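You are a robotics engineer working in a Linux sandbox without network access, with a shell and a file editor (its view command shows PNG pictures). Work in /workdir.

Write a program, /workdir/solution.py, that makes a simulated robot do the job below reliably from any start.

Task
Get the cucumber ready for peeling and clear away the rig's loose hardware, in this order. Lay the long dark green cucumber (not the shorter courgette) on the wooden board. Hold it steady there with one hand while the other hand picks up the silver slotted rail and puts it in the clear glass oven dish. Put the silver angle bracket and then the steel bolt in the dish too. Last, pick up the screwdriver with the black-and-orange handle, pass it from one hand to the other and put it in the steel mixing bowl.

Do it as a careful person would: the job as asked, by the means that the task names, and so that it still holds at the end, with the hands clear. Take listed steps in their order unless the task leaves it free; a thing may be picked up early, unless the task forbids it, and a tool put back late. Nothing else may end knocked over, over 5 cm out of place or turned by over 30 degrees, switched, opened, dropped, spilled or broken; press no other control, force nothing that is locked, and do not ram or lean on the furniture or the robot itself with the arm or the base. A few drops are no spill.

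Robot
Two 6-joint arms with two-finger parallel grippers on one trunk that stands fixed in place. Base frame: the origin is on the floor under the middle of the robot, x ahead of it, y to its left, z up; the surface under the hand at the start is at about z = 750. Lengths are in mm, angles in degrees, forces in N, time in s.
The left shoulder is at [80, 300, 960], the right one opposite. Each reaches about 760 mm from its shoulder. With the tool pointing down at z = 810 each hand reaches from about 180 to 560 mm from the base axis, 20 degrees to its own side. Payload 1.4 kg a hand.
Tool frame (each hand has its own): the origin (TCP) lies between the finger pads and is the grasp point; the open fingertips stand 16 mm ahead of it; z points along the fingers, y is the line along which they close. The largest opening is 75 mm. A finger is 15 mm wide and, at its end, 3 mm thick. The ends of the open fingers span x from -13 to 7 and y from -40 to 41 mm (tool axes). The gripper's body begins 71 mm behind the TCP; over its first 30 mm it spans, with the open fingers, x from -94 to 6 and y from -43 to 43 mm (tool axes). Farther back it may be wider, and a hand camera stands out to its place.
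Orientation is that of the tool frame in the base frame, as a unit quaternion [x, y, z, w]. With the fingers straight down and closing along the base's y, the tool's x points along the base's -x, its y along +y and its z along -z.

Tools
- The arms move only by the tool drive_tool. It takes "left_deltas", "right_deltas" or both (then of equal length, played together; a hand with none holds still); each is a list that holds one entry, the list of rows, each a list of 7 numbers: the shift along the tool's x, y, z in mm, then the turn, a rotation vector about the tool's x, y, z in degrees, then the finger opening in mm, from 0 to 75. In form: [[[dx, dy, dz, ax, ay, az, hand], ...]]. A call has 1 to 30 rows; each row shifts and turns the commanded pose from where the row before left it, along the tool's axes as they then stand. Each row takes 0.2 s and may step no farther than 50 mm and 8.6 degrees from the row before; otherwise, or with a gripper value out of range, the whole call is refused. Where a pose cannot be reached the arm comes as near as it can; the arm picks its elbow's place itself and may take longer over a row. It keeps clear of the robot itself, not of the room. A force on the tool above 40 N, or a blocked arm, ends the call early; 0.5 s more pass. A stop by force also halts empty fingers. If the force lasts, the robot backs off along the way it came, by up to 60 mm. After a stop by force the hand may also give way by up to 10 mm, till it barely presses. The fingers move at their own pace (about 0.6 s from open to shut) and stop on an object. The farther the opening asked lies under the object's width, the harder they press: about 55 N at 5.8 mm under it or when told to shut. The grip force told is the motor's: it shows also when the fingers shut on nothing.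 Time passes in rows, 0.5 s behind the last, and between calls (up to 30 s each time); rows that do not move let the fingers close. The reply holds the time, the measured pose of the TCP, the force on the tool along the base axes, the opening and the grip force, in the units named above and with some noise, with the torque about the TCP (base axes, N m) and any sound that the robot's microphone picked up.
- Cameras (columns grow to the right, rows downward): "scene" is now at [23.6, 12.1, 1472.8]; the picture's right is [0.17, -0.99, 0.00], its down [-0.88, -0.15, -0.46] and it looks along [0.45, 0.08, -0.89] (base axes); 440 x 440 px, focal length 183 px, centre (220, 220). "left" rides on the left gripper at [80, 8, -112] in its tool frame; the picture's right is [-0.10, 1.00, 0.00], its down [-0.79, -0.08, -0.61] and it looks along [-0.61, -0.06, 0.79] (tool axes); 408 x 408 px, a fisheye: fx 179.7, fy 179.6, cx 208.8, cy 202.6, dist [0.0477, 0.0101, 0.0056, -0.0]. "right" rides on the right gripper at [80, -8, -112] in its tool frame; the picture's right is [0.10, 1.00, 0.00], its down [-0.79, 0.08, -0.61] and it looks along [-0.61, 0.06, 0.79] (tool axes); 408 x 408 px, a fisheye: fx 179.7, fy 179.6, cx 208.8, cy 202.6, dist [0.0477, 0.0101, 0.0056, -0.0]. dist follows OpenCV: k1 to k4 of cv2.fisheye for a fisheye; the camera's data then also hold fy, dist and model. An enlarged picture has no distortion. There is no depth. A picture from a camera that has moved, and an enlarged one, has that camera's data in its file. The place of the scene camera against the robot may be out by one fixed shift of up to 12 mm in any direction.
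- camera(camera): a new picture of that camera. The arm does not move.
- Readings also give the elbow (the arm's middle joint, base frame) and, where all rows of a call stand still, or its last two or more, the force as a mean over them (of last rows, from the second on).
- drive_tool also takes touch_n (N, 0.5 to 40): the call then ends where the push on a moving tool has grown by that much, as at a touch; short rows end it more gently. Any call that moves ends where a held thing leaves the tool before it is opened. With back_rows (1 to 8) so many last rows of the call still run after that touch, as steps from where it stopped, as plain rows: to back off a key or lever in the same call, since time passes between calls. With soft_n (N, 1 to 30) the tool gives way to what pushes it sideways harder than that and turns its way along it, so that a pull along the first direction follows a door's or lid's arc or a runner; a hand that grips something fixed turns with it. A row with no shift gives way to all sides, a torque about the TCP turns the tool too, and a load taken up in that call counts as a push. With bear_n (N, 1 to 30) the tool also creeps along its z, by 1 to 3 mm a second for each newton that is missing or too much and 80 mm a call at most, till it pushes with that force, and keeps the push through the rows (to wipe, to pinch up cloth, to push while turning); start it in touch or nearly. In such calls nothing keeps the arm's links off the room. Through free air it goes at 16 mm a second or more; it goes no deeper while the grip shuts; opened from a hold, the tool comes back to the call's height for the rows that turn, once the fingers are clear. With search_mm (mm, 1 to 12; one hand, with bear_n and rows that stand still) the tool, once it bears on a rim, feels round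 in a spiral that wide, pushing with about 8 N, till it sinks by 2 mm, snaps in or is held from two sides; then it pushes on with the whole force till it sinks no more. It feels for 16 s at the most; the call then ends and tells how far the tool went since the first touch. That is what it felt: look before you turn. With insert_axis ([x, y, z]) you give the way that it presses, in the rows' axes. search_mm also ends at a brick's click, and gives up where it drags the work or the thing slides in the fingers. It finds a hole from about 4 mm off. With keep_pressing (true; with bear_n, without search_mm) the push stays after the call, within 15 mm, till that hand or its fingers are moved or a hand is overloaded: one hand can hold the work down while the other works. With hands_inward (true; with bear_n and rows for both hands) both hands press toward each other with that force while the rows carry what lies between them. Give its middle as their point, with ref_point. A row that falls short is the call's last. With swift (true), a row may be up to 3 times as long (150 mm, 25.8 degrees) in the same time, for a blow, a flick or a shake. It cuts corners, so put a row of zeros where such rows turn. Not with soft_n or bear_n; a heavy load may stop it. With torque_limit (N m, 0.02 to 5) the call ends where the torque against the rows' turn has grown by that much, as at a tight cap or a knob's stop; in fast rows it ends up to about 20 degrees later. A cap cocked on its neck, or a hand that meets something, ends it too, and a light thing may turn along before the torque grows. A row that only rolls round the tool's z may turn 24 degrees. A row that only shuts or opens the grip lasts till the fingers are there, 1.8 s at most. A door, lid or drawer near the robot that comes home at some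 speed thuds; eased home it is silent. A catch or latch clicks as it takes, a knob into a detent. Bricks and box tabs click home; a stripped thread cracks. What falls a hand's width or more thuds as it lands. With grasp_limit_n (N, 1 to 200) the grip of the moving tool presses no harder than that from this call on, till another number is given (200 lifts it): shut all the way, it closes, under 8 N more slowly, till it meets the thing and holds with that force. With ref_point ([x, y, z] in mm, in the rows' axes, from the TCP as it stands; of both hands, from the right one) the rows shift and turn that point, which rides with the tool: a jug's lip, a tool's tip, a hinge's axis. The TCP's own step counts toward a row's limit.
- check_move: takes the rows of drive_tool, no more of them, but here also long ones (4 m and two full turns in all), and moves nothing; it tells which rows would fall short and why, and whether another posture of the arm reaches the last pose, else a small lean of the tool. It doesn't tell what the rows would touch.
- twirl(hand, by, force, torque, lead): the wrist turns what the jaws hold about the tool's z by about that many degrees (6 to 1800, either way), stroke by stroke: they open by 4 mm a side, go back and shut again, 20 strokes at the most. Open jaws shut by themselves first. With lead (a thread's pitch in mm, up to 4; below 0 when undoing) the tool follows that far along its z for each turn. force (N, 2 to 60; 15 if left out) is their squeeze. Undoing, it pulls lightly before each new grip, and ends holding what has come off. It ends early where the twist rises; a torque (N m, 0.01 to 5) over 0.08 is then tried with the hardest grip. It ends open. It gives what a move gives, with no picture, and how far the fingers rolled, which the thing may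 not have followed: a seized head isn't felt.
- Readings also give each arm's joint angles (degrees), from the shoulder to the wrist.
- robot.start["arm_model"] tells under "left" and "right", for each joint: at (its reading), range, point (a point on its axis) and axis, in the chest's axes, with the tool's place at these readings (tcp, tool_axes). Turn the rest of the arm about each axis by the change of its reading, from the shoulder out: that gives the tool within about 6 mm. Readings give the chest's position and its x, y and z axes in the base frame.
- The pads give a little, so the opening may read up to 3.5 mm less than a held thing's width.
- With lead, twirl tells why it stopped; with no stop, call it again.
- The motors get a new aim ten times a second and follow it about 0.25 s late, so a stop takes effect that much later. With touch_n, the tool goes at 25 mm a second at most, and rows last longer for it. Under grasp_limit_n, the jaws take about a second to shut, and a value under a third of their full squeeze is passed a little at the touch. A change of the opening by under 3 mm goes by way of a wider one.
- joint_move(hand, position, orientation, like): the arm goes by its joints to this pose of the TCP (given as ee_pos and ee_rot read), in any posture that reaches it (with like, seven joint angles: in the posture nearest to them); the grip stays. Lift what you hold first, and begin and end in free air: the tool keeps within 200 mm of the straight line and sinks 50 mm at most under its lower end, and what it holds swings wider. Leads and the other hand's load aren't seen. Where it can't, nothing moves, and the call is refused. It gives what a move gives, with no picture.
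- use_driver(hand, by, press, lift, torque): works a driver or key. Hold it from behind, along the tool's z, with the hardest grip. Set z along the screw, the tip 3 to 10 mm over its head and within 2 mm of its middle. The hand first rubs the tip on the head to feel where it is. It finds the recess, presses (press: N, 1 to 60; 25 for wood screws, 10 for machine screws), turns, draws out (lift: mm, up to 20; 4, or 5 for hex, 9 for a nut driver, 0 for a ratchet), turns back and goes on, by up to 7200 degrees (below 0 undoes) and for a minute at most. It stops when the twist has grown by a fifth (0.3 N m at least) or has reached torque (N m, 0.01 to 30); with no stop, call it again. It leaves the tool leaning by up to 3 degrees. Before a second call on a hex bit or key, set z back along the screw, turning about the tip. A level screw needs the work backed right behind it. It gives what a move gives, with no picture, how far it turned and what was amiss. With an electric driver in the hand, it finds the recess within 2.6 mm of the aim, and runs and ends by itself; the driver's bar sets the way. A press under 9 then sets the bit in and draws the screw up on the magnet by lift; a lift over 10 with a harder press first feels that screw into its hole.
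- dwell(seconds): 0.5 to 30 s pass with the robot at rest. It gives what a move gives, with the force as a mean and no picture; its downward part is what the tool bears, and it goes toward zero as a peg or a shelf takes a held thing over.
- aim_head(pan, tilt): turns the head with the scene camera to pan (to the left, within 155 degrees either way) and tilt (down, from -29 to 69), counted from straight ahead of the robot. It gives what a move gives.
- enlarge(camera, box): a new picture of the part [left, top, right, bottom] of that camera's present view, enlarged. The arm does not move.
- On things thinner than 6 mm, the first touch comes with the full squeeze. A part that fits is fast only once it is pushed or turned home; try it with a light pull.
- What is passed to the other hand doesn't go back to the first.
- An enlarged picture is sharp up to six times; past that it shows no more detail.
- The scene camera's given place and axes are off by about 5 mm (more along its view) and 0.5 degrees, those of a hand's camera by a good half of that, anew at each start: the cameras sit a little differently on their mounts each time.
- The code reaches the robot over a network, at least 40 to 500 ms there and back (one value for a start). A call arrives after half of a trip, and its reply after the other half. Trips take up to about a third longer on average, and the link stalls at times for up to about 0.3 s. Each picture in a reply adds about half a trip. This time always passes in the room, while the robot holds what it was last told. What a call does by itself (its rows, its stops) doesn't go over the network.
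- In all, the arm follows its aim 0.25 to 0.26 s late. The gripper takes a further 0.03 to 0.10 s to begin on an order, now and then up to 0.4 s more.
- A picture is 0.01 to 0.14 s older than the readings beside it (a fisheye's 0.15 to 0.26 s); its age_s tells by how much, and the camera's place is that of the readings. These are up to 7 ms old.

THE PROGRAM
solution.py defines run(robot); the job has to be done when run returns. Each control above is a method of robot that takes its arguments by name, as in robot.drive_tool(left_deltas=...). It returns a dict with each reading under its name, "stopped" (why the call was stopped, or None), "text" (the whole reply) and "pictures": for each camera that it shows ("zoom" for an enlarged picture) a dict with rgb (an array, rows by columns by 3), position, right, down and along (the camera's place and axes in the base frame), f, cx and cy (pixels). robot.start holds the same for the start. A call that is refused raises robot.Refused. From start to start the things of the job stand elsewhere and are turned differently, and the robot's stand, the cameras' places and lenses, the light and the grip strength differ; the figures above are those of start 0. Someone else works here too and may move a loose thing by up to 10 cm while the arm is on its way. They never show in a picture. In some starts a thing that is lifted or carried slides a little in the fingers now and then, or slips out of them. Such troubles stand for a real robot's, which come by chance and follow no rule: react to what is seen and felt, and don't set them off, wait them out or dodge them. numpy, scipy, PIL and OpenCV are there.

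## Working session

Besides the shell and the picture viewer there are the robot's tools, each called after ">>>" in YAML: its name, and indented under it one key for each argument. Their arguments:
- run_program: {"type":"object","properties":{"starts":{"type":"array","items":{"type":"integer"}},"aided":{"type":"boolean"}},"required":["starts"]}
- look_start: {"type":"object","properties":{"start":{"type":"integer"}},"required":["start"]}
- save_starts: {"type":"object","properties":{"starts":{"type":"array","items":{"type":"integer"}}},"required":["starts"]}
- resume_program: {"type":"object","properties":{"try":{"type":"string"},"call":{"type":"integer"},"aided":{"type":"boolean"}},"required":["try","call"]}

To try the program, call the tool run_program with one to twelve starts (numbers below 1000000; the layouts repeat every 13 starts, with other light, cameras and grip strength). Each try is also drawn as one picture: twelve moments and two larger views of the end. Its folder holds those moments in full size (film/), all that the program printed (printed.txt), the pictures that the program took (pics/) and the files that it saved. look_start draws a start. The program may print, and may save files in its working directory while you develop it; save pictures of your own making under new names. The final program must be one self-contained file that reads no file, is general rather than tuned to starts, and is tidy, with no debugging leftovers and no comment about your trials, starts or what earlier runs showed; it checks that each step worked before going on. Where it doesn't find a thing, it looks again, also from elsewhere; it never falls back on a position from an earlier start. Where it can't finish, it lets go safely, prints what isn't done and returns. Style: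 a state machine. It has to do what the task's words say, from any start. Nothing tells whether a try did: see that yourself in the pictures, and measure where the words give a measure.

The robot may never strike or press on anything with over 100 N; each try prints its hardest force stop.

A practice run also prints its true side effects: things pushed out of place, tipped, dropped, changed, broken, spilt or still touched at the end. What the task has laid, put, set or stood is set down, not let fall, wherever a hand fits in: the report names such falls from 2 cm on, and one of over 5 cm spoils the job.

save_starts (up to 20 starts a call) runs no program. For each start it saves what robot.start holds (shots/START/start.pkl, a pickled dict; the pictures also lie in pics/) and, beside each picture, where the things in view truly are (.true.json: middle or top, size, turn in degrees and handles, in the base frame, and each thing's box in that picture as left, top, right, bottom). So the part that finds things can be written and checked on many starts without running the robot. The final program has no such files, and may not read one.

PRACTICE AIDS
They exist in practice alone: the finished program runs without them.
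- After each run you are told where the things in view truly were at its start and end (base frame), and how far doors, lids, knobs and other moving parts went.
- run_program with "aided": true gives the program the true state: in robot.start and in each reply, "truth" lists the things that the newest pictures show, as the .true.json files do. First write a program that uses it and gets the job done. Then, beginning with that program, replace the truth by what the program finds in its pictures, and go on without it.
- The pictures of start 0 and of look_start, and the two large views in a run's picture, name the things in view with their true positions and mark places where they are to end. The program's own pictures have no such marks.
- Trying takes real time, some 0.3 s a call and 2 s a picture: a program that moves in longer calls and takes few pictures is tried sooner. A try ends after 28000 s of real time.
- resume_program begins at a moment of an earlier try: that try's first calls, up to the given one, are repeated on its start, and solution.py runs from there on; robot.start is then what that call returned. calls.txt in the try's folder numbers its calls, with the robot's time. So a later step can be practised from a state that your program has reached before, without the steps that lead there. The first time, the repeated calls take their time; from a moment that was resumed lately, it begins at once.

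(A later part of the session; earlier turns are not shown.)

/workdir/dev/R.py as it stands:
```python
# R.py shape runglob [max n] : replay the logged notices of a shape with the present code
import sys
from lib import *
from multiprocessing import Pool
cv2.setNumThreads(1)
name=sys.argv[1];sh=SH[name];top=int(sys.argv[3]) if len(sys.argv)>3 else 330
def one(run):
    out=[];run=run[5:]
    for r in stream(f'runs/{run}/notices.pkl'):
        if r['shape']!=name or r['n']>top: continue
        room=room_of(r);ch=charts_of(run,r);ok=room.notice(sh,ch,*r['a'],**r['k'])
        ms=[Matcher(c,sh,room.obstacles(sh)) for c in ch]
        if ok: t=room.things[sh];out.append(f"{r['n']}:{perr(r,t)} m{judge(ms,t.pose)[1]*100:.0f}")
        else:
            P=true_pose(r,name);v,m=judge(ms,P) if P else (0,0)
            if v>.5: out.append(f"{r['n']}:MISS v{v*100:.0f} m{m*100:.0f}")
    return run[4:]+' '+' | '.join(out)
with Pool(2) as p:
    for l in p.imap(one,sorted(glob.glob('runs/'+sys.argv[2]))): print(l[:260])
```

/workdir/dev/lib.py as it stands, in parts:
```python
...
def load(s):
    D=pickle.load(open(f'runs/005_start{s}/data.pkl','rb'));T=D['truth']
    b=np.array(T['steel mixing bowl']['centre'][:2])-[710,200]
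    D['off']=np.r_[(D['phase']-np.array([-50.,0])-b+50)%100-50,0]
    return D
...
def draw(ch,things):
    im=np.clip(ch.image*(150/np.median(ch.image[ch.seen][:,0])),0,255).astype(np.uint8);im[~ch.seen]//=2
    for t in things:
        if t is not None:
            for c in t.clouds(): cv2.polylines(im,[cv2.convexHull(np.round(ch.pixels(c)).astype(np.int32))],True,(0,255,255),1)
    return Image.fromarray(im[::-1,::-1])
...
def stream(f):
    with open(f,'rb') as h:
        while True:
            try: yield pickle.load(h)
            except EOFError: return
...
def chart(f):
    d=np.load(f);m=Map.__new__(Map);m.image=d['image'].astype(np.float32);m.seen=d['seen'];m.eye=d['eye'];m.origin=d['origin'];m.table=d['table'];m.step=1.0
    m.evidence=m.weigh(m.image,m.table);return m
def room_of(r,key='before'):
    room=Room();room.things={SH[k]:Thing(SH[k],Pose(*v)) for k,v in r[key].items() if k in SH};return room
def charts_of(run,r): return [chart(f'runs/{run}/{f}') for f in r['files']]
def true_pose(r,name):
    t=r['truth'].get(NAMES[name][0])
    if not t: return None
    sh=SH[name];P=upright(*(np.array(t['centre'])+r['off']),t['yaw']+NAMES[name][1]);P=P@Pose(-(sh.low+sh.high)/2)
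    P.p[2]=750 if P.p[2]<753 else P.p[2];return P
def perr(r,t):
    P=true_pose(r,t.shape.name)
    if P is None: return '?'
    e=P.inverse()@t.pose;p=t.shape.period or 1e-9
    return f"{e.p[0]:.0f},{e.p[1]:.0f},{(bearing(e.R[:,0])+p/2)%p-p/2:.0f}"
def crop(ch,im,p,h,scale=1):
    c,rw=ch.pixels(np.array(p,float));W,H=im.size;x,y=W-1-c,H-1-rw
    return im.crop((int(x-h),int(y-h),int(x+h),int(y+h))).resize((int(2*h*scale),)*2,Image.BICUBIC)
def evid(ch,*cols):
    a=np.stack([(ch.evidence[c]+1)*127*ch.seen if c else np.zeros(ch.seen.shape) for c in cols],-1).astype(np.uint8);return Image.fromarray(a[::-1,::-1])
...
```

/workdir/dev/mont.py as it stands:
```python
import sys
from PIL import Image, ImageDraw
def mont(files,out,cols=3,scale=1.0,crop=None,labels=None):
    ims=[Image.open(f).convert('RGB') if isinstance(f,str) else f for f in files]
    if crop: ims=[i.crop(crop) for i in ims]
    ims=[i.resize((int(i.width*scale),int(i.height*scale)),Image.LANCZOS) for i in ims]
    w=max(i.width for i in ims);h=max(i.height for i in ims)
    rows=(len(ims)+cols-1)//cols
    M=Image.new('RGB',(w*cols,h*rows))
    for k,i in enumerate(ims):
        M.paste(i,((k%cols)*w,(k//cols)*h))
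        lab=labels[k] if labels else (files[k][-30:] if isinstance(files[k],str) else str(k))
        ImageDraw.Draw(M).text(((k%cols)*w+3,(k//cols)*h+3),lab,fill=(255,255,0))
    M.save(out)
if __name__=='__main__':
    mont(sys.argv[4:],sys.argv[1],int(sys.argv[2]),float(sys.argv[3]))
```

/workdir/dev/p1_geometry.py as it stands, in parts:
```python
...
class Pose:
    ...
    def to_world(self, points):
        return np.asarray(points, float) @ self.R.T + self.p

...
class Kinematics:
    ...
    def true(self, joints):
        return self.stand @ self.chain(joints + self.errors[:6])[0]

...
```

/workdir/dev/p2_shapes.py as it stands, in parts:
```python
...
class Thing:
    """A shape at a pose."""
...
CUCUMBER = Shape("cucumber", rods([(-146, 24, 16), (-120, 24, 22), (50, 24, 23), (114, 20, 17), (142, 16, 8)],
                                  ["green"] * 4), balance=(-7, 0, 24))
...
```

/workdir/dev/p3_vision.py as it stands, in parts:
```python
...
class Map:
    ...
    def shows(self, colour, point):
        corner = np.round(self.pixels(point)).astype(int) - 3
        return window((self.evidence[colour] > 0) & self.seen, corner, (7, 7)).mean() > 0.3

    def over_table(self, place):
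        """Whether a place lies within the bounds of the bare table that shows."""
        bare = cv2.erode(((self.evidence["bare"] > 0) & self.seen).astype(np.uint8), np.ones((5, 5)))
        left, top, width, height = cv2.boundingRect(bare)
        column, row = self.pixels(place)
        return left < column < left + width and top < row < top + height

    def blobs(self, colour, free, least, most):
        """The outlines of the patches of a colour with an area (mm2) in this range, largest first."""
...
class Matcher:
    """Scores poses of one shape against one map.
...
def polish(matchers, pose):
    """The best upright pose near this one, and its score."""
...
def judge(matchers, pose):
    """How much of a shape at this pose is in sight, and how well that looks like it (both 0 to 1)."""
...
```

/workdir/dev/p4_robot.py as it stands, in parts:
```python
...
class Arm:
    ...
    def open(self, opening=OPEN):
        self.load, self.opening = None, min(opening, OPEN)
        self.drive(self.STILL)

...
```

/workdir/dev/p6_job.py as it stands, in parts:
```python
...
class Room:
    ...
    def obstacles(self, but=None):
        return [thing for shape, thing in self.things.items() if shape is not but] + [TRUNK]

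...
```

>>> run_program:
  starts: [54,55,56,57,58,59,60,61,62,63,64,65]
  aided: true

```text
start 54: the program ran to its end; ended at 391 s after 257 calls; force stops 0; side effects: none; picture: runs/020_start54/film.png
truly, at the start (base frame, mm): cucumber middle [274.0, 394.0, 774.0], turned 123.0 degrees; board top [470.0, 70.0, 772.0], turned 180.0 degrees; slotted rail middle [481.0, -172.0, 760.0], turned 90.0 degrees; oven dish middle [679.0, -318.0, 780.0], turned -96.0 degrees; angle bracket middle [430.0, -107.0, 770.0], turned -45.0 degrees; bolt middle [532.0, -105.0, 759.0], turned 134.0 degrees; cross screwdriver middle [381.0, -275.0, 765.0], turned -5.0 degrees; steel mixing bowl middle [710.0, 250.0, 800.0], turned 90.0 degrees; bottle gourd middle [382.0, -452.0, 794.0], turned 151.0 degrees; wooden board middle [470.0, 70.0, 761.0], turned 180.0 degrees; sizing gauge middle [350.0, 680.0, 868.0], turned 90.0 degrees; courgette middle [750.0, 445.0, 776.0], turned 178.0 degrees; produce tray middle [740.0, 485.0, 759.0], turned -179.0 degrees; gauge plunger middle [350.0, 680.0, 1057.0], slid to -0.0 (shut 0.0, open 123.0); aubergine middle [740.0, 525.0, 794.0], turned -177.0 degrees
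truly, at the end (base frame, mm): cucumber middle [475.0, 66.0, 796.0], turned 180.0 degrees; board top [470.0, 70.0, 772.0], turned 180.0 degrees; slotted rail middle [688.0, -338.0, 766.0], turned 154.0 degrees; oven dish middle [679.0, -318.0, 780.0], turned -96.0 degrees; angle bracket middle [655.0, -258.0, 776.0], turned -96.0 degrees; cross screwdriver middle [733.0, 221.0, 813.0], turned -46.0 degrees; steel mixing bowl middle [710.0, 250.0, 800.0], turned 90.0 degrees; bottle gourd middle [382.0, -452.0, 794.0], turned 151.0 degrees; wooden board middle [470.0, 70.0, 761.0], turned 180.0 degrees; sizing gauge middle [350.0, 680.0, 868.0], turned 90.0 degrees
truly, parts that move: gauge plunger slides from 0 (shut) to 123 (open) mm: -0 at the start, -0 to -0 on the way, -0 at the end
The job is done.

start 55: the program ran to its end; ended at 403 s after 263 calls; force stops 0; side effects: none; picture: runs/020_start55/film.png
truly, at the start (base frame, mm): cucumber middle [361.0, 343.0, 774.0], turned -34.0 degrees; board top [379.0, 68.0, 772.0], turned -13.0 degrees; slotted rail middle [481.0, -222.0, 760.0], turned 90.0 degrees; oven dish middle [706.0, -195.0, 780.0], turned 92.0 degrees; angle bracket middle [523.0, -269.0, 770.0], turned 85.0 degrees; bolt middle [422.0, -170.0, 759.0], turned -51.0 degrees; cross screwdriver middle [340.0, -312.0, 765.0], turned 163.0 degrees; steel mixing bowl middle [710.0, 200.0, 800.0], turned 90.0 degrees; bottle gourd middle [382.0, -502.0, 794.0], turned 151.0 degrees; wooden board middle [379.0, 68.0, 761.0], turned -13.0 degrees; sizing gauge middle [350.0, 630.0, 868.0], turned 90.0 degrees; gauge plunger middle [350.0, 630.0, 1057.0], slid to -0.0 (shut 0.0, open 123.0); produce tray middle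 [740.0, 435.0, 759.0], turned -179.0 degrees; courgette middle [750.0, 395.0, 776.0], turned 178.0 degrees; aubergine middle [740.0, 475.0, 794.0], turned -177.0 degrees
truly, at the end (base frame, mm): cucumber middle [372.0, 68.0, 796.0], turned -13.0 degrees; board top [379.0, 68.0, 772.0], turned -13.0 degrees; slotted rail middle [729.0, -194.0, 766.0], turned -176.0 degrees; oven dish middle [706.0, -195.0, 780.0], turned 92.0 degrees; angle bracket middle [672.0, -207.0, 776.0], turned 27.0 degrees; cross screwdriver middle [726.0, 250.0, 817.0], turned 103.0 degrees; steel mixing bowl middle [709.0, 200.0, 800.0], turned 89.0 degrees; bottle gourd middle [382.0, -502.0, 794.0], turned 151.0 degrees; wooden board middle [379.0, 68.0, 761.0], turned -13.0 degrees; gauge plunger middle [350.0, 630.0, 1057.0], slid to -0.0 (shut 0.0, open 123.0); sizing gauge middle [350.0, 630.0, 868.0], turned 90.0 degrees
truly, parts that move: gauge plunger slides from 0 (shut) to 123 (open) mm: -0 at the start, -0 to -0 on the way, -0 at the end
The job is done.

start 56: the program ran to its end; ended at 538 s after 301 calls; force stops 0; side effects: none; picture: runs/020_start56/film.png
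truly, at the start (base frame, mm): cucumber middle [264.0, 308.0, 774.0], turned 96.0 degrees; board top [470.0, -30.0, 772.0], turned 180.0 degrees; slotted rail middle [481.0, -272.0, 760.0], turned 90.0 degrees; oven dish middle [680.0, -300.0, 780.0], turned 90.0 degrees; angle bracket middle [480.0, -303.0, 770.0], turned 90.0 degrees; bolt middle [375.0, -209.0, 759.0], turned -132.0 degrees; cross screwdriver middle [371.0, -365.0, 765.0], turned -5.0 degrees; steel mixing bowl middle [710.0, 150.0, 800.0], turned 90.0 degrees; bottle gourd middle [382.0, -552.0, 794.0], turned 151.0 degrees; sizing gauge middle [350.0, 580.0, 868.0], turned 90.0 degrees; wooden board middle [470.0, -30.0, 761.0], turned 180.0 degrees; produce tray middle [740.0, 385.0, 759.0], turned -179.0 degrees; courgette middle [750.0, 345.0, 776.0], turned 178.0 degrees; aubergine middle [740.0, 425.0, 794.0], turned -177.0 degrees
truly, at the end (base frame, mm): cucumber middle [472.0, -32.0, 796.0], turned 180.0 degrees; board top [470.0, -30.0, 772.0], turned 180.0 degrees; slotted rail middle [712.0, -290.0, 766.0], turned 174.0 degrees; oven dish middle [680.0, -300.0, 780.0], turned 90.0 degrees; angle bracket middle [660.0, -257.0, 776.0], turned 90.0 degrees; bolt middle [651.0, -304.0, 765.0], turned 179.0 degrees; cross screwdriver middle [730.0, 169.0, 820.0], turned 13.0 degrees; steel mixing bowl middle [710.0, 150.0, 800.0], turned 90.0 degrees; bottle gourd middle [382.0, -552.0, 794.0], turned 151.0 degrees; gauge plunger middle [350.0, 580.0, 1057.0], slid to -0.0 (shut 0.0, open 123.0); sizing gauge middle [350.0, 580.0, 868.0], turned 90.0 degrees; wooden board middle [470.0, -30.0, 761.0], turned 180.0 degrees
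truly, parts that move: gauge plunger slides from 0 (shut) to 123 (open) mm: -0 at the start, -0 to -0 on the way, -0 at the end
Setback: the screwdriver slipped out of the right hand.
The job is done.

start 57: the program ran to its end; ended at 497 s after 340 calls; force stops 0; side effects: none; picture: runs/020_start57/film.png
truly, at the start (base frame, mm): cucumber middle [338.0, 263.0, 774.0], turned 41.0 degrees; board top [470.0, -30.0, 772.0], turned 180.0 degrees; slotted rail middle [481.0, -272.0, 760.0], turned 90.0 degrees; oven dish middle [664.0, -361.0, 780.0], turned 88.0 degrees; angle bracket middle [500.0, -321.0, 770.0], turned 82.0 degrees; bolt middle [422.0, -216.0, 759.0], turned -15.0 degrees; cross screwdriver middle [450.0, -380.0, 765.0], turned -180.0 degrees; steel mixing bowl middle [710.0, 150.0, 800.0], turned 90.0 degrees; bottle gourd middle [382.0, -552.0, 794.0], turned 151.0 degrees; sizing gauge middle [350.0, 580.0, 868.0], turned 90.0 degrees; wooden board middle [470.0, -30.0, 761.0], turned 180.0 degrees; produce tray middle [740.0, 385.0, 759.0], turned -179.0 degrees; courgette middle [750.0, 345.0, 776.0], turned 178.0 degrees; aubergine middle [740.0, 425.0, 794.0], turned -177.0 degrees
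truly, at the end (base frame, mm): cucumber middle [471.0, -31.0, 796.0], turned 0.0 degrees; board top [470.0, -30.0, 772.0], turned 180.0 degrees; slotted rail middle [688.0, -372.0, 766.0], turned 18.0 degrees; oven dish middle [664.0, -361.0, 780.0], turned 88.0 degrees; angle bracket middle [631.0, -415.0, 776.0], turned 86.0 degrees; bolt middle [643.0, -362.0, 761.0], turned 174.0 degrees; cross screwdriver middle [711.0, 111.0, 813.0], turned -77.0 degrees; steel mixing bowl middle [710.0, 150.0, 800.0], turned 90.0 degrees; bottle gourd middle [382.0, -552.0, 794.0], turned 151.0 degrees; gauge plunger middle [350.0, 580.0, 1057.0], slid to -0.0 (shut 0.0, open 123.0); sizing gauge middle [350.0, 580.0, 868.0], turned 90.0 degrees; wooden board middle [470.0, -30.0, 761.0], turned 180.0 degrees
truly, parts that move: gauge plunger slides from 0 (shut) to 123 (open) mm: -0 at the start, -0 to -0 on the way, -0 at the end
Setback: the bolt slipped out of the right hand.
Setback: the bolt slipped out of the right hand.
The job is done.

start 58: the program ran to its end; ended at 330 s after 241 calls; force stops 0; side effects: none; picture: runs/020_start58/film.png
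truly, at the start (base frame, mm): cucumber middle [302.0, 461.0, 774.0], turned -2.0 degrees; board top [307.0, 70.0, 772.0], turned 104.0 degrees; slotted rail middle [431.0, -172.0, 760.0], turned 90.0 degrees; oven dish middle [637.0, -224.0, 780.0], turned 81.0 degrees; angle bracket middle [430.0, -203.0, 770.0], turned 90.0 degrees; bolt middle [306.0, -169.0, 759.0], turned -154.0 degrees; cross screwdriver middle [406.0, -280.0, 765.0], turned 168.0 degrees; steel mixing bowl middle [660.0, 250.0, 800.0], turned 90.0 degrees; bottle gourd middle [332.0, -452.0, 794.0], turned 151.0 degrees; wooden board middle [307.0, 70.0, 761.0], turned 104.0 degrees; courgette middle [700.0, 445.0, 776.0], turned 178.0 degrees; produce tray middle [690.0, 485.0, 759.0], turned -179.0 degrees; aubergine middle [690.0, 525.0, 794.0], turned -177.0 degrees; sizing gauge middle [300.0, 680.0, 868.0], turned 90.0 degrees; gauge plunger middle [300.0, 680.0, 1057.0], slid to -0.0 (shut 0.0, open 123.0)
truly, at the end (base frame, mm): cucumber middle [302.0, 461.0, 774.0], turned -2.0 degrees; board top [307.0, 70.0, 772.0], turned 104.0 degrees; slotted rail middle [431.0, -172.0, 760.0], turned 90.0 degrees; oven dish middle [637.0, -224.0, 780.0], turned 81.0 degrees; angle bracket middle [430.0, -203.0, 770.0], turned 90.0 degrees; bolt middle [306.0, -169.0, 759.0], turned -154.0 degrees; cross screwdriver middle [406.0, -280.0, 765.0], turned 168.0 degrees; steel mixing bowl middle [660.0, 250.0, 800.0], turned 90.0 degrees; bottle gourd middle [332.0, -452.0, 794.0], turned 151.0 degrees; wooden board middle [307.0, 70.0, 761.0], turned 104.0 degrees; gauge plunger middle [300.0, 680.0, 1057.0], slid to -0.0 (shut 0.0, open 123.0); sizing gauge middle [300.0, 680.0, 868.0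], turned 90.0 degrees
truly, parts that move: gauge plunger slides from 0 (shut) to 123 (open) mm: -0 at the start, -0 to -0 on the way, -0 at the end
Setback: cannot see the cucumber.
Setback: cannot see the cucumber.
Not done: lay the cucumber on the board.
Not done: put the rail in the dish while holding the cucumber.
Not done: put the bracket in the dish.
Not done: put the bolt in the dish.
Not done: pass the screwdriver from hand to hand and put it in the bowl.

start 59: the program ran to its end; ended at 451 s after 263 calls; force stops 0; side effects: none; picture: runs/020_start59/film.png
truly, at the start (base frame, mm): cucumber middle [298.0, 344.0, 774.0], turned 125.0 degrees; board top [324.0, 35.0, 772.0], turned -174.0 degrees; slotted rail middle [431.0, -222.0, 760.0], turned 90.0 degrees; oven dish middle [653.0, -283.0, 780.0], turned -87.0 degrees; angle bracket middle [430.0, -253.0, 770.0], turned 90.0 degrees; bolt middle [415.0, -150.0, 759.0], turned 6.0 degrees; cross screwdriver middle [400.0, -330.0, 765.0], turned -180.0 degrees; steel mixing bowl middle [660.0, 200.0, 800.0], turned 90.0 degrees; bottle gourd middle [332.0, -502.0, 794.0], turned 151.0 degrees; wooden board middle [324.0, 35.0, 761.0], turned -174.0 degrees; courgette middle [700.0, 395.0, 776.0], turned 178.0 degrees; produce tray middle [690.0, 435.0, 759.0], turned -179.0 degrees; sizing gauge middle [300.0, 630.0, 868.0], turned 90.0 degrees; aubergine middle [690.0, 475.0, 794.0], turned -177.0 degrees; gauge plunger middle [300.0, 630.0, 1057.0], slid to -0.0 (shut 0.0, open 123.0)
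truly, at the end (base frame, mm): cucumber middle [341.0, 35.0, 796.0], turned -174.0 degrees; board top [324.0, 35.0, 772.0], turned -174.0 degrees; slotted rail middle [677.0, -270.0, 766.0], turned -16.0 degrees; oven dish middle [653.0, -283.0, 780.0], turned -87.0 degrees; angle bracket middle [641.0, -236.0, 776.0], turned 153.0 degrees; cross screwdriver middle [663.0, 241.0, 813.0], turned 108.0 degrees; steel mixing bowl middle [661.0, 200.0, 800.0], turned 91.0 degrees; bottle gourd middle [332.0, -502.0, 794.0], turned 151.0 degrees; gauge plunger middle [300.0, 630.0, 1057.0], slid to -0.0 (shut 0.0, open 123.0); sizing gauge middle [300.0, 630.0, 868.0], turned 90.0 degrees; wooden board middle [324.0, 35.0, 761.0], turned -174.0 degrees
truly, parts that move: gauge plunger slides from 0 (shut) to 123 (open) mm: -0 at the start, -0 to -0 on the way, -0 at the end
The job is done.

start 60: the program ran to its end; ended at 446 s after 284 calls; force stops 0; side effects: none; picture: runs/020_start60/film.png
truly, at the start (base frame, mm): cucumber middle [263.0, 300.0, 774.0], turned -62.0 degrees; board top [344.0, -35.0, 772.0], turned -179.0 degrees; slotted rail middle [431.0, -272.0, 760.0], turned 90.0 degrees; oven dish middle [642.0, -325.0, 780.0], turned -84.0 degrees; angle bracket middle [416.0, -328.0, 770.0], turned 87.0 degrees; bolt middle [309.0, -200.0, 759.0], turned -154.0 degrees; cross screwdriver middle [339.0, -393.0, 765.0], turned 7.0 degrees; steel mixing bowl middle [660.0, 150.0, 800.0], turned 90.0 degrees; bottle gourd middle [332.0, -552.0, 794.0], turned 151.0 degrees; wooden board middle [344.0, -35.0, 761.0], turned -179.0 degrees; sizing gauge middle [300.0, 580.0, 868.0], turned 90.0 degrees; produce tray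 middle [690.0, 385.0, 759.0], turned -179.0 degrees; courgette middle [700.0, 345.0, 776.0], turned 178.0 degrees; aubergine middle [690.0, 425.0, 794.0], turned -177.0 degrees
truly, at the end (base frame, mm): cucumber middle [339.0, -38.0, 796.0], turned 1.0 degrees; board top [344.0, -35.0, 772.0], turned -179.0 degrees; slotted rail middle [642.0, -336.0, 766.0], turned -176.0 degrees; oven dish middle [642.0, -325.0, 780.0], turned -84.0 degrees; angle bracket middle [600.0, -317.0, 776.0], turned 4.0 degrees; cross screwdriver middle [692.0, 186.0, 814.0], turned 74.0 degrees; steel mixing bowl middle [660.0, 150.0, 800.0], turned 90.0 degrees; bottle gourd middle [332.0, -552.0, 794.0], turned 151.0 degrees; gauge plunger middle [300.0, 580.0, 1057.0], slid to -0.0 (shut 0.0, open 123.0); sizing gauge middle [300.0, 580.0, 868.0], turned 90.0 degrees; wooden board middle [344.0, -35.0, 761.0], turned -179.0 degrees; produce tray middle [690.0, 385.0, 759.0], turned -179.0 degrees; courgette middle [700.0, 345.0, 776.0], turned 178.0 degrees
truly, parts that move: gauge plunger slides from 0 (shut) to 123 (open) mm: -0 at the start, -0 to -0 on the way, -0 at the end
The job is done.

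start 61: the program ran to its end; ended at 439 s after 309 calls; force stops 0; side effects: none; picture: runs/020_start61/film.png
truly, at the start (base frame, mm): cucumber middle [370.0, 312.0, 774.0], turned 130.0 degrees; board top [470.0, 20.0, 772.0], turned 180.0 degrees; slotted rail middle [481.0, -222.0, 760.0], turned 90.0 degrees; oven dish middle [680.0, -250.0, 780.0], turned 90.0 degrees; angle bracket middle [480.0, -253.0, 770.0], turned 90.0 degrees; bolt middle [455.0, -171.0, 759.0], turned 154.0 degrees; cross screwdriver middle [416.0, -335.0, 765.0], turned -171.0 degrees; steel mixing bowl middle [710.0, 200.0, 800.0], turned 90.0 degrees; bottle gourd middle [382.0, -502.0, 794.0], turned 151.0 degrees; wooden board middle [470.0, 20.0, 761.0], turned 180.0 degrees; sizing gauge middle [350.0, 630.0, 868.0], turned 90.0 degrees; gauge plunger middle [350.0, 630.0, 1057.0], slid to -0.0 (shut 0.0, open 123.0); produce tray middle [740.0, 435.0, 759.0], turned -179.0 degrees; courgette middle [750.0, 395.0, 776.0], turned 178.0 degrees; aubergine middle [740.0, 475.0, 794.0], turned -177.0 degrees
truly, at the end (base frame, mm): cucumber middle [475.0, 16.0, 796.0], turned 180.0 degrees; board top [470.0, 20.0, 772.0], turned 180.0 degrees; slotted rail middle [699.0, -258.0, 766.0], turned 178.0 degrees; oven dish middle [680.0, -250.0, 780.0], turned 90.0 degrees; angle bracket middle [662.0, -296.0, 776.0], turned -3.0 degrees; cross screwdriver middle [718.0, 167.0, 817.0], turned -83.0 degrees; steel mixing bowl middle [710.0, 200.0, 800.0], turned 90.0 degrees; bottle gourd middle [382.0, -502.0, 794.0], turned 151.0 degrees; gauge plunger middle [350.0, 630.0, 1057.0], slid to -0.0 (shut 0.0, open 123.0); sizing gauge middle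 [350.0, 630.0, 868.0], turned 90.0 degrees; wooden board middle [470.0, 20.0, 761.0], turned 180.0 degrees
truly, parts that move: gauge plunger slides from 0 (shut) to 123 (open) mm: -0 at the start, -0 to -0 on the way, -0 at the end
Setback: the screwdriver slipped out of the right hand.
The job is done.

start 62: the program ran to its end; ended at 351 s after 250 calls; force stops 0; side effects: none; picture: runs/020_start62/film.png
truly, at the start (base frame, mm): cucumber middle [331.0, 386.0, 774.0], turned 126.0 degrees; board top [361.0, 86.0, 772.0], turned 4.0 degrees; slotted rail middle [431.0, -172.0, 760.0], turned 90.0 degrees; oven dish middle [658.0, -120.0, 780.0], turned 97.0 degrees; angle bracket middle [430.0, -203.0, 770.0], turned 90.0 degrees; bolt middle [461.0, -103.0, 759.0], turned 158.0 degrees; cross screwdriver middle [433.0, -269.0, 765.0], turned 8.0 degrees; steel mixing bowl middle [660.0, 250.0, 800.0], turned 90.0 degrees; bottle gourd middle [332.0, -452.0, 794.0], turned 151.0 degrees; wooden board middle [361.0, 86.0, 761.0], turned 4.0 degrees; courgette middle [700.0, 445.0, 776.0], turned 178.0 degrees; produce tray middle [690.0, 485.0, 759.0], turned -179.0 degrees; aubergine middle [690.0, 525.0, 794.0], turned -177.0 degrees; sizing gauge middle [300.0, 680.0, 868.0], turned 90.0 degrees; gauge plunger middle [300.0, 680.0, 1057.0], slid to -0.0 (shut 0.0, open 123.0)
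truly, at the end (base frame, mm): cucumber middle [363.0, 86.0, 796.0], turned -177.0 degrees; board top [361.0, 86.0, 772.0], turned 4.0 degrees; slotted rail middle [678.0, -125.0, 766.0], turned -174.0 degrees; oven dish middle [658.0, -120.0, 780.0], turned 97.0 degrees; angle bracket middle [632.0, -119.0, 776.0], turned 8.0 degrees; cross screwdriver middle [670.0, 286.0, 813.0], turned 70.0 degrees; steel mixing bowl middle [660.0, 250.0, 800.0], turned 89.0 degrees; bottle gourd middle [332.0, -452.0, 794.0], turned 151.0 degrees; wooden board middle [361.0, 86.0, 761.0], turned 4.0 degrees; gauge clear key middle [338.0, 702.0, 938.0], slid to -0.0 (shut 0.0, open 2.0); sizing gauge middle [300.0, 680.0, 868.0], turned 90.0 degrees
truly, parts that move: gauge plunger slides from 0 (shut) to 123 (open) mm: -0 at the start, -0 to -0 on the way, -0 at the end; gauge clear key slides from 0 (shut) to 2 (open) mm: -0 at the start, -0 to -0 on the way, -0 at the end
The job is done.

start 63: the program ran to its end; ended at 424 s after 265 calls; force stops 0; side effects: none; picture: runs/020_start63/film.png
truly, at the start (base frame, mm): cucumber middle [346.0, 302.0, 774.0], turned 97.0 degrees; board top [420.0, -30.0, 772.0], turned 180.0 degrees; slotted rail middle [431.0, -272.0, 760.0], turned 90.0 degrees; oven dish middle [630.0, -300.0, 780.0], turned 90.0 degrees; angle bracket middle [430.0, -303.0, 770.0], turned 90.0 degrees; bolt middle [381.0, -190.0, 759.0], turned -23.0 degrees; cross screwdriver middle [423.0, -368.0, 765.0], turned -179.0 degrees; steel mixing bowl middle [660.0, 150.0, 800.0], turned 90.0 degrees; bottle gourd middle [332.0, -552.0, 794.0], turned 151.0 degrees; wooden board middle [420.0, -30.0, 761.0], turned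 180.0 degrees; sizing gauge middle [300.0, 580.0, 868.0], turned 90.0 degrees; produce tray middle [690.0, 385.0, 759.0], turned -179.0 degrees; courgette middle [700.0, 345.0, 776.0], turned 178.0 degrees; gauge plunger middle [300.0, 580.0, 1057.0], slid to -0.0 (shut 0.0, open 123.0); aubergine middle [690.0, 425.0, 794.0], turned -177.0 degrees
truly, at the end (base frame, mm): cucumber middle [417.0, -31.0, 796.0], turned 0.0 degrees; board top [420.0, -30.0, 772.0], turned -180.0 degrees; slotted rail middle [657.0, -298.0, 766.0], turned 160.0 degrees; oven dish middle [630.0, -300.0, 780.0], turned 90.0 degrees; angle bracket middle [612.0, -251.0, 776.0], turned 120.0 degrees; cross screwdriver middle [669.0, 187.0, 813.0], turned 67.0 degrees; steel mixing bowl middle [660.0, 150.0, 800.0], turned 90.0 degrees; bottle gourd middle [332.0, -552.0, 794.0], turned 151.0 degrees; gauge plunger middle [300.0, 580.0, 1057.0], slid to -0.0 (shut 0.0, open 123.0); gauge clear key middle [338.0, 602.0, 938.0], slid to -0.0 (shut 0.0, open 2.0); sizing gauge middle [300.0, 580.0, 868.0], turned 90.0 degrees; wooden board middle [420.0, -30.0, 761.0], turned -180.0 degrees
truly, parts that move: gauge plunger slides from 0 (shut) to 123 (open) mm: -0 at the start, -0 to -0 on the way, -0 at the end; gauge clear key slides from 0 (shut) to 2 (open) mm: -0 at the start, -0 to -0 on the way, -0 at the end
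The job is done.

start 64: the program ran to its end; ended at 455 s after 298 calls; force stops 0; side effects: none; picture: runs/020_start64/film.png
truly, at the start (base frame, mm): cucumber middle [401.0, 317.0, 774.0], turned -102.0 degrees; board top [420.0, 20.0, 772.0], turned 180.0 degrees; slotted rail middle [431.0, -222.0, 760.0], turned 90.0 degrees; oven dish middle [630.0, -250.0, 780.0], turned 90.0 degrees; angle bracket middle [430.0, -253.0, 770.0], turned 90.0 degrees; bolt middle [297.0, -162.0, 759.0], turned 70.0 degrees; cross screwdriver middle [400.0, -330.0, 765.0], turned -180.0 degrees; steel mixing bowl middle [660.0, 200.0, 800.0], turned 90.0 degrees; bottle gourd middle [332.0, -502.0, 794.0], turned 151.0 degrees; wooden board middle [420.0, 20.0, 761.0], turned 180.0 degrees; produce tray middle [690.0, 435.0, 759.0], turned -179.0 degrees; courgette middle [700.0, 395.0, 776.0], turned 178.0 degrees; sizing gauge middle [300.0, 630.0, 868.0], turned 90.0 degrees; aubergine middle [690.0, 475.0, 794.0], turned -177.0 degrees; gauge plunger middle [300.0, 630.0, 1057.0], slid to -0.0 (shut 0.0, open 123.0)
truly, at the end (base frame, mm): cucumber middle [421.0, 17.0, 796.0], turned 179.0 degrees; board top [420.0, 20.0, 772.0], turned 180.0 degrees; slotted rail middle [646.0, -223.0, 766.0], turned 160.0 degrees; oven dish middle [630.0, -250.0, 780.0], turned 90.0 degrees; angle bracket middle [581.0, -250.0, 776.0], turned 0.0 degrees; cross screwdriver middle [678.0, 250.0, 819.0], turned 98.0 degrees; steel mixing bowl middle [659.0, 200.0, 800.0], turned 88.0 degrees; bottle gourd middle [332.0, -502.0, 794.0], turned 151.0 degrees; gauge plunger middle [300.0, 630.0, 1057.0], slid to -0.0 (shut 0.0, open 123.0); sizing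 gauge middle [300.0, 630.0, 868.0], turned 90.0 degrees; wooden board middle [420.0, 20.0, 761.0], turned 180.0 degrees
truly, parts that move: gauge plunger slides from 0 (shut) to 123 (open) mm: -0 at the start, -0 to -0 on the way, -0 at the end; gauge power key slides from 0 (shut) to 2 (open) mm: -0 at the start, -0 to -0 on the way, -0 at the end
Setback: the bolt slipped out of the right hand.
The job is done.

start 65: the program ran to its end; ended at 447 s after 266 calls; force stops 0; side effects: none; picture: runs/020_start65/film.png
truly, at the start (base frame, mm): cucumber middle [330.0, 365.0, 774.0], turned 39.0 degrees; board top [470.0, 20.0, 772.0], turned 180.0 degrees; slotted rail middle [481.0, -222.0, 760.0], turned 90.0 degrees; oven dish middle [680.0, -266.0, 780.0], turned 96.0 degrees; angle bracket middle [480.0, -253.0, 770.0], turned 90.0 degrees; bolt middle [341.0, -147.0, 759.0], turned -145.0 degrees; cross screwdriver middle [450.0, -330.0, 765.0], turned -180.0 degrees; steel mixing bowl middle [710.0, 200.0, 800.0], turned 90.0 degrees; bottle gourd middle [382.0, -502.0, 794.0], turned 151.0 degrees; wooden board middle [470.0, 20.0, 761.0], turned 180.0 degrees; sizing gauge middle [350.0, 630.0, 868.0], turned 90.0 degrees; gauge plunger middle [350.0, 630.0, 1057.0], slid to -0.0 (shut 0.0, open 123.0); produce tray middle [740.0, 435.0, 759.0], turned -179.0 degrees; courgette middle [750.0, 395.0, 776.0], turned 178.0 degrees; aubergine middle [740.0, 475.0, 794.0], turned -177.0 degrees
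truly, at the end (base frame, mm): cucumber middle [465.0, 17.0, 796.0], turned -1.0 degrees; board top [470.0, 20.0, 772.0], turned 180.0 degrees; slotted rail middle [708.0, -273.0, 766.0], turned 25.0 degrees; oven dish middle [680.0, -266.0, 780.0], turned 96.0 degrees; angle bracket middle [655.0, -323.0, 776.0], turned 95.0 degrees; bolt middle [650.0, -252.0, 765.0], turned -175.0 degrees; cross screwdriver middle [736.0, 173.0, 813.0], turned -45.0 degrees; steel mixing bowl middle [710.0, 200.0, 800.0], turned 90.0 degrees; bottle gourd middle [382.0, -502.0, 794.0], turned 151.0 degrees; gauge plunger middle [350.0, 630.0, 1057.0], slid to -0.0 (shut 0.0, open 123.0); sizing gauge middle [350.0, 630.0, 868.0], turned 90.0 degrees; wooden board middle [470.0, 20.0, 761.0], turned 180.0 degrees
truly, parts that move: gauge plunger slides from 0 (shut) to 123 (open) mm: -0 at the start, -0 to -0 on the way, -0 at the end
The job is done.
```

```bash
cd /workdir; cat view/f3.txt; python dev/A.py 020 420
```

```text
39 of 39
020_start54 20:cucuNONE | 230:scre held [1 9 10] yaw-1 tilt149/49
020_start55 237:scre held [3 -21 9] yaw3 tilt143/52
020_start56 222:!! TROUBLE the screwdriver slipped out of the right hand | 277:scre held [4 -0 15] yaw2 tilt150/30
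020_start57 188:STOP stopped in row 6 (right hand): the held thing left the tool; the commanded pose is now the measured one [ | 189:!! TROUBLE the bolt slipped out of the right hand | 220:STOP stopped in row 9 (right hand): the held thing left the tool; the commanded pose is now the measured one [ | 221:!! TROUBLE the bolt slipped out of the right hand | 313:scre held [1 4 9] yaw-1 tilt128/45
020_start58 20:cucuNONE | 20:cucuNONE | 20:cucuNONE | 28:cucuNONE | 38:cucuNONE | 48:cucuNONE | 58:cucuNONE | 68:cucuNONE | 78:cucuNONE | 88:cucuNONE | 98:cucuNONE | 108:cucuNONE | 118:cucuNONE | 129:cucuNONE | 130:!! TROUBLE cannot see the cucumber | 138:cucuNONE | 148:cucuNONE | 158:cucuNONE | 168:cucuNONE | 178:cucuNONE | 188:cucuNONE | 198:cucuNONE | 208:cucuNONE | 218:cucuNONE | 228:cucuNONE | 239:cucuNONE | 240:!! TROUBLE 
020_start59 234:scre held [3 -4 7] yaw2 tilt140/45
020_start60 20:cucuNONE | 235:scre slide [4.5 0 -2 0 0 0 ] [-3 -0 1] yaw0 tilt80/80 | 256:scre held [2 1 10] yaw4 tilt157/52
020_start61 227:STOP stopped in row 16 (right hand): the held thing left the tool; the commanded pose is now the measured one  | 228:!! TROUBLE the screwdriver slipped out of the right hand | 262:scre slide [4.9 0 -8 -0 -2 -0 ] [1 -4 4] yaw-0 tilt36/79 | 282:scre held [2 6 2] yaw-2 tilt105/55
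020_start62 224:scre held [2 2 6] yaw6 tilt86/38
020_start63 152:TRUTH moved bolt [381.0, -190.0, 759.0] -> [289.0, -201.0, 759.0] -32.0 0 | 217:scre slide [1.4 0 3.6 -0 -3.5 -0 ] [-2 -1 0] yaw-1 tilt88/79
020_start64 41:cucu held [4 1 7] yaw0 tilt15/1 | 180:STOP stopped in row 12 (right hand): the held thing left the tool; the commanded pose is now the measured one  | 181:!! TROUBLE the bolt slipped out of the right hand | 273:scre held [0 -6 8] yaw3 tilt145/52 | 288:TRUTH moved cross screwdriver [672.0, 247.0, 814.0] -> [678.0, 250.0, 819.0] 98.0 86
020_start65 242:scre held [4 4 11] yaw-0 tilt138/47
```

```bash
cd /workdir; dev/L 020_start58 0 70 "route" | head -50; ls runs/020_start58/*.jpg | head -12
```

```text
[2] == SURVEY cucumber
[3] left tips False [80.4 7.8 -112.2]
[5] left tips False [80.4 7.8 -112.2]
[7] left tips True [79.6 8.9 -111 ]
[8] right tips False [78.6 -7.7 -112.7]
[10] right tips False [78.6 -7.7 -112.7]
[12] right tips True [76.1 -6.2 -110.8]
[20] left look [5.7 3.3 1.3] [-1.8 -1 2.8] 
[20] notice dish True [641 -219 750] 80 v1.00 m0.84 err [1 2 0] yaw -1 tilt 0/0
[20] notice gauge NONE
[20] notice cucumber NONE
[20] notice screwdriver True [413 -276 750] 167 v1.00 m0.86 err [-0 0 1] yaw -1 tilt 0/0
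[20] notice rail True [437 -167 750] 0 v1.00 m0.98 err [-0 1 0] yaw 0 tilt 0/0
[20] notice bracket True [436 -199 750] 180 v1.00 m0.97 err [0 0 0] yaw 0 tilt 0/0
[20] notice bolt True [311 -165 750] -154 v1.00 m0.70 err [1 -1 -0] yaw 0 tilt 0/0
[20] notice cucumber NONE
[20] notice cucumber NONE
[20] == FIND cucumber
[21] left travel [300 320 960] lean0 yaw-0 err [-0.8 1.4 0.6] q [-2 2 107 71 92 -5]
[21] right travel [230 -450 950] lean0 yaw-0 err [2.2 -0.4 -0.2] q [-35 -2 113 68 90 -35]
[28] notice dish True [641 -219 750] 80 v1.00 m0.84 err [1 2 0] yaw -1 tilt 0/0
[28] notice gauge False [305 688 750] 0 v0.17 m0.98 err [-1 4 90] yaw 0 tilt 0/0
[28] notice cucumber NONE
[28] notice screwdriver True [413 -276 750] 167 v1.00 m0.86 err [-0 0 1] yaw -1 tilt 0/0
[28] notice rail True [435 -167 750] 0 v0.84 m0.98 err [-2 1 0] yaw 0 tilt 0/0
[28] notice bracket True [436 -199 750] 180 v1.00 m0.97 err [0 0 0] yaw 0 tilt 0/0
[28] notice bolt True [311 -165 750] -154 v1.00 m0.70 err [1 -1 -0] yaw 0 tilt 0/0
[29] left grip 75 -> 74.9 0.0
[30] left travel [420 300 940] lean10 yaw-0 err [-0.9 -2.3 -1 ] q [2 20 90 61 92 -1]
[31] left look [-0.4 2 0 ] [0.1 0.1 0 ] 
[38] notice cucumber NONE
[39] left grip 75 -> 74.9 0.0
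[40] left travel [380 90 940] lean10 yaw-30 err [1.2 2.2 -1.1] q [35 26 81 64 93 2]
[41] left look [-0.8 1.9 -1.4] [0.5 0 0 ] 
[48] notice cucumber NONE
[49] left grip 75 -> 74.9 0.1
[50] left travel [540 200 960] lean30 yaw-10 err [-0.7 -2.1 0.8] q [14 31 73 47 94 1]
[51] left look [-1.5 -2.1 -1 ] [-0 0.2 -0.1] 
[58] notice cucumber NONE
[59] left grip 75 -> 74.9 0.0
[60] left travel [260 330 940] lean10 yaw-0 err [-0.7 0.5 -0.2] q [-4 4 113 74 92 -7]
[61] left look [3.9 0.4 1 ] [-0.1 -0.2 0 ] 
[68] notice cucumber NONE
[69] right grip 75 -> 74.9 0.0
[70] right travel [340 -260 920] lean0 yaw-0 err [-0.3 1.4 0.9] q [7 13 104 63 89 6]
runs/020_start58/m020_wide.jpg
runs/020_start58/m028_wide.jpg
runs/020_start58/m038_wide.jpg
runs/020_start58/m048_wide.jpg
runs/020_start58/m058_wide.jpg
runs/020_start58/m068_wide.jpg
runs/020_start58/m078_wide.jpg
runs/020_start58/m088_wide.jpg
runs/020_start58/m098_wide.jpg
runs/020_start58/m108_wide.jpg
runs/020_start58/m118_wide.jpg
runs/020_start58/m129_wide.jpg
```

```bash
cd /workdir; export OMP_NUM_THREADS=1; python dev/R.py cucumber '020_start58' 140 | cut -c1-600; cat dev/S.py; sed -n '/^def stream/,$p' dev/lib.py
```

```text
start58 20:MISS v67 m86 | 20:MISS v91 m92 | 20:MISS v91 m90 | 28:MISS v67 m86 | 38:MISS v64 m89 | 68:MISS v63 m88 | 138:MISS v67 m85
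# S.py run:n:shape[:half] ... -> view/a.png with map + evidence for those notices
import sys
from lib import *
ims=[];labs=[]
for a in sys.argv[1:]:
    run,n,name,*h=a.split(':');sh=SH[name];h=int(h[0]) if h else int(sh.reach+45)
    r=[r for r in stream(f'runs/{run}/notices.pkl') if r['n']==int(n) and r['shape']==name][0];P=true_pose(r,name)
    room=room_of(r);after=room_of(r,'after')
    for ch in charts_of(run,r):
        m=Matcher(ch,sh,room.obstacles(sh));Q=polish([m],P)[1];print(a,'true',np.round(judge([m],P),2),'polished',np.round(judge([m],Q),2),perr(r,Thing(sh,Q)),(m.tally(Q)[:,2]/(m.tally(Q)[:,1]+1)*100).round())
        s=ch.seen;ims.append(crop(ch,draw(ch,[Thing(sh,Q)]),P.p,h,150/h));ch.seen=m.free;ims.append(crop(ch,evid(ch,'orange','metal','dark'),P.p,h,150/h));ch.seen=s;labs+=[a,'']
mont(ims,'view/a.png',min(len(ims),6 if len(ims)>8 else 4),labels=labs)
def stream(f):
    with open(f,'rb') as h:
        while True:
            try: yield pickle.load(h)
            except EOFError: return
@functools.lru_cache(maxsize=6)
def chart(f):
    d=np.load(f);m=Map.__new__(Map);m.image=d['image'].astype(np.float32);m.seen=d['seen'];m.eye=d['eye'];m.origin=d['origin'];m.table=d['table'];m.step=1.0
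    m.evidence=m.weigh(m.image,m.table);return m
def room_of(r,key='before'):
    room=Room();room.things={SH[k]:Thing(SH[k],Pose(*v)) for k,v in r[key].items() if k in SH};return room
def charts_of(run,r): return [chart(f'runs/{run}/{f}') for f in r['files']]
def true_pose(r,name):
    t=r['truth'].get(NAMES[name][0])
    if not t: return None
    sh=SH[name];P=upright(*(np.array(t['centre'])+r['off']),t['yaw']+NAMES[name][1]);P=P@Pose(-(sh.low+sh.high)/2)
    P.p[2]=750 if P.p[2]<753 else P.p[2];return P
def perr(r,t):
    P=true_pose(r,t.shape.name)
    if P is None: return '?'
    e=P.inverse()@t.pose;p=t.shape.period or 1e-9
    return f"{e.p[0]:.0f},{e.p[1]:.0f},{(bearing(e.R[:,0])+p/2)%p-p/2:.0f}"
def crop(ch,im,p,h,scale=1):
    c,rw=ch.pixels(np.array(p,float));W,H=im.size;x,y=W-1-c,H-1-rw
    return im.crop((int(x-h),int(y-h),int(x+h),int(y+h))).resize((int(2*h*scale),)*2,Image.BICUBIC)
def evid(ch,*cols):
    a=np.stack([(ch.evidence[c]+1)*127*ch.seen if c else np.zeros(ch.seen.shape) for c in cols],-1).astype(np.uint8);return Image.fromarray(a[::-1,::-1])
from mont import mont
```

```bash
cd /workdir; export OMP_NUM_THREADS=1; cat > dev/e5.py <<'EOF'
from lib import *
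run='020_start58';sh=CUCUMBER;ims=[];labs=[]
for r in stream(f'runs/{run}/notices.pkl'):
    if r['shape']!='cucumber' or r['n']>70: continue
    room=room_of(r);chs=charts_of(run,r);P=true_pose(r,'cucumber');ms=[Matcher(c,sh,room.obstacles(sh)) for c in chs];Q=polish(ms,P)[1]
    print(r['n'],len(chs),np.round(judge(ms,Q),2),perr(r,Thing(sh,Q)),'table',[c.over_table(Q.p) for c in chs],'ends',[[bool(c.shows('green',Q.to_world([x,0,22]))) for x in (-128,122)] for c in chs],'blobs',[len(m.chart.blobs('green',m.free,2500,30000)) for m in ms])
    if r['n'] in (20,38,68) and len(chs)==2:
        for c,m in zip(chs,ms):
            if r['n']>20 and c is chs[1]: continue
            ims.append(crop(c,draw(c,[Thing(sh,Q)]),P.p,200,.75));s=c.seen;c.seen=m.free;ims.append(crop(c,evid(c,'bare','green','dark'),P.p,200,.75));c.seen=s;labs+=[str(r['n']),'']
mont(ims[-8:],'view/a.png',4,labels=labs[-8:])
EOF
python dev/e5.py
```

```text
20 1 [0.7 0.9] 6,3,0 table [np.True_] ends [[False, False]] blobs [2]
20 1 [0.9 0.9] -6,1,0 table [np.True_] ends [[False, True]] blobs [1]
20 2 [0.9 0.9] -10,1,0 table [np.True_, np.True_] ends [[False, True], [False, True]] blobs [2, 1]
28 1 [0.7 0.9] 7,3,1 table [np.True_] ends [[False, False]] blobs [2]
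38 2 [0.6 0.9] -1,4,-1 table [np.True_, np.True_] ends [[False, True], [False, True]] blobs [2, 1]
48 2 [0.  0.8] 0,1,-0 table [np.False_, np.True_] ends [[False, False], [False, False]] blobs [1, 0]
58 2 [0.1 0.9] 1,3,0 table [np.False_, np.True_] ends [[False, False], [False, True]] blobs [1, 1]
68 2 [0.6 0.9] 9,3,1 table [np.True_, np.True_] ends [[True, False], [False, False]] blobs [1, 2]
```

View /workdir/view/a.png

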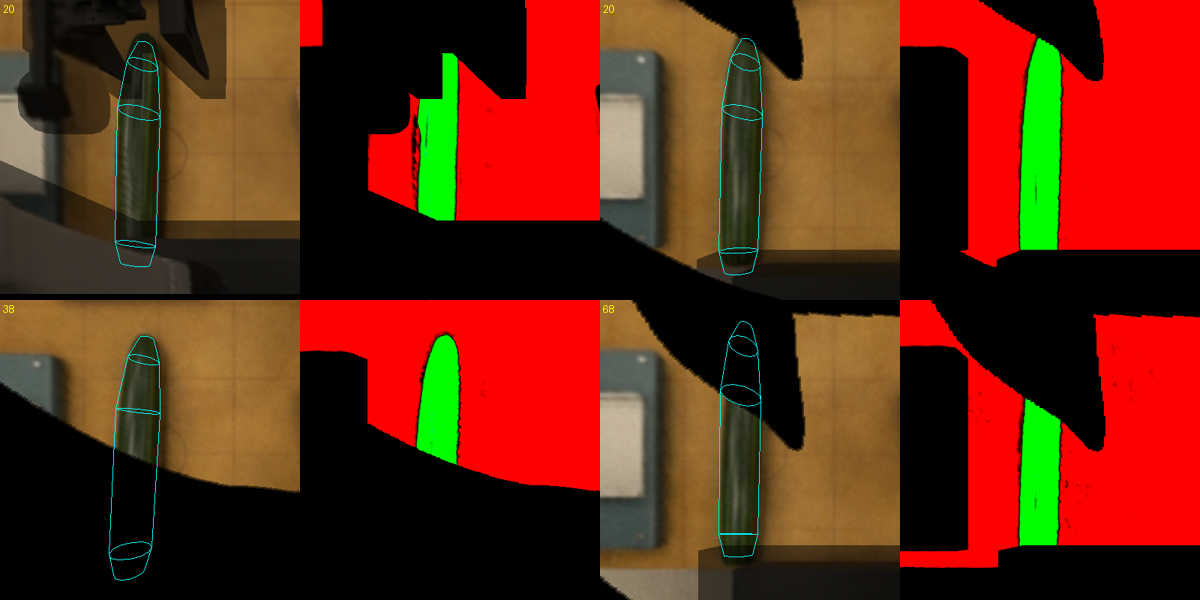

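```bash
cd /workdir; python - <<'EOF'
import json,glob
S={}
for f in glob.glob('shots/*/pics/*.true.json'):
    t=json.load(open(f))
    for x in (t if isinstance(t,list) else t['things']):
        if x['name'] in('courgette','aubergine','cucumber','produce tray'): S.setdefault(x['name'],set()).add(tuple(x.get('size',())))
print(S)
EOF
grep -n "TRUNK" dev/p*.py
```

```text
{'cucumber': {(296.0, 47.0, 49.0)}, 'produce tray': {(360.0, 220.0, 18.0)}, 'courgette': {(208.0, 46.0, 45.0)}, 'aubergine': {(211.0, 80.0, 80.0)}}
dev/p2_shapes.py:143:TRUNK = Thing(Shape("trunk", [Block((20, 0, 840), (158, 458, 22))]
dev/p6_job.py:14:        return [thing for shape, thing in self.things.items() if shape is not but] + [TRUNK]
dev/p6_job.py:152:        return [TRUNK] + [part for arm in arms for part in arm.body() + ([arm.held()] if arm.load else [])]
```

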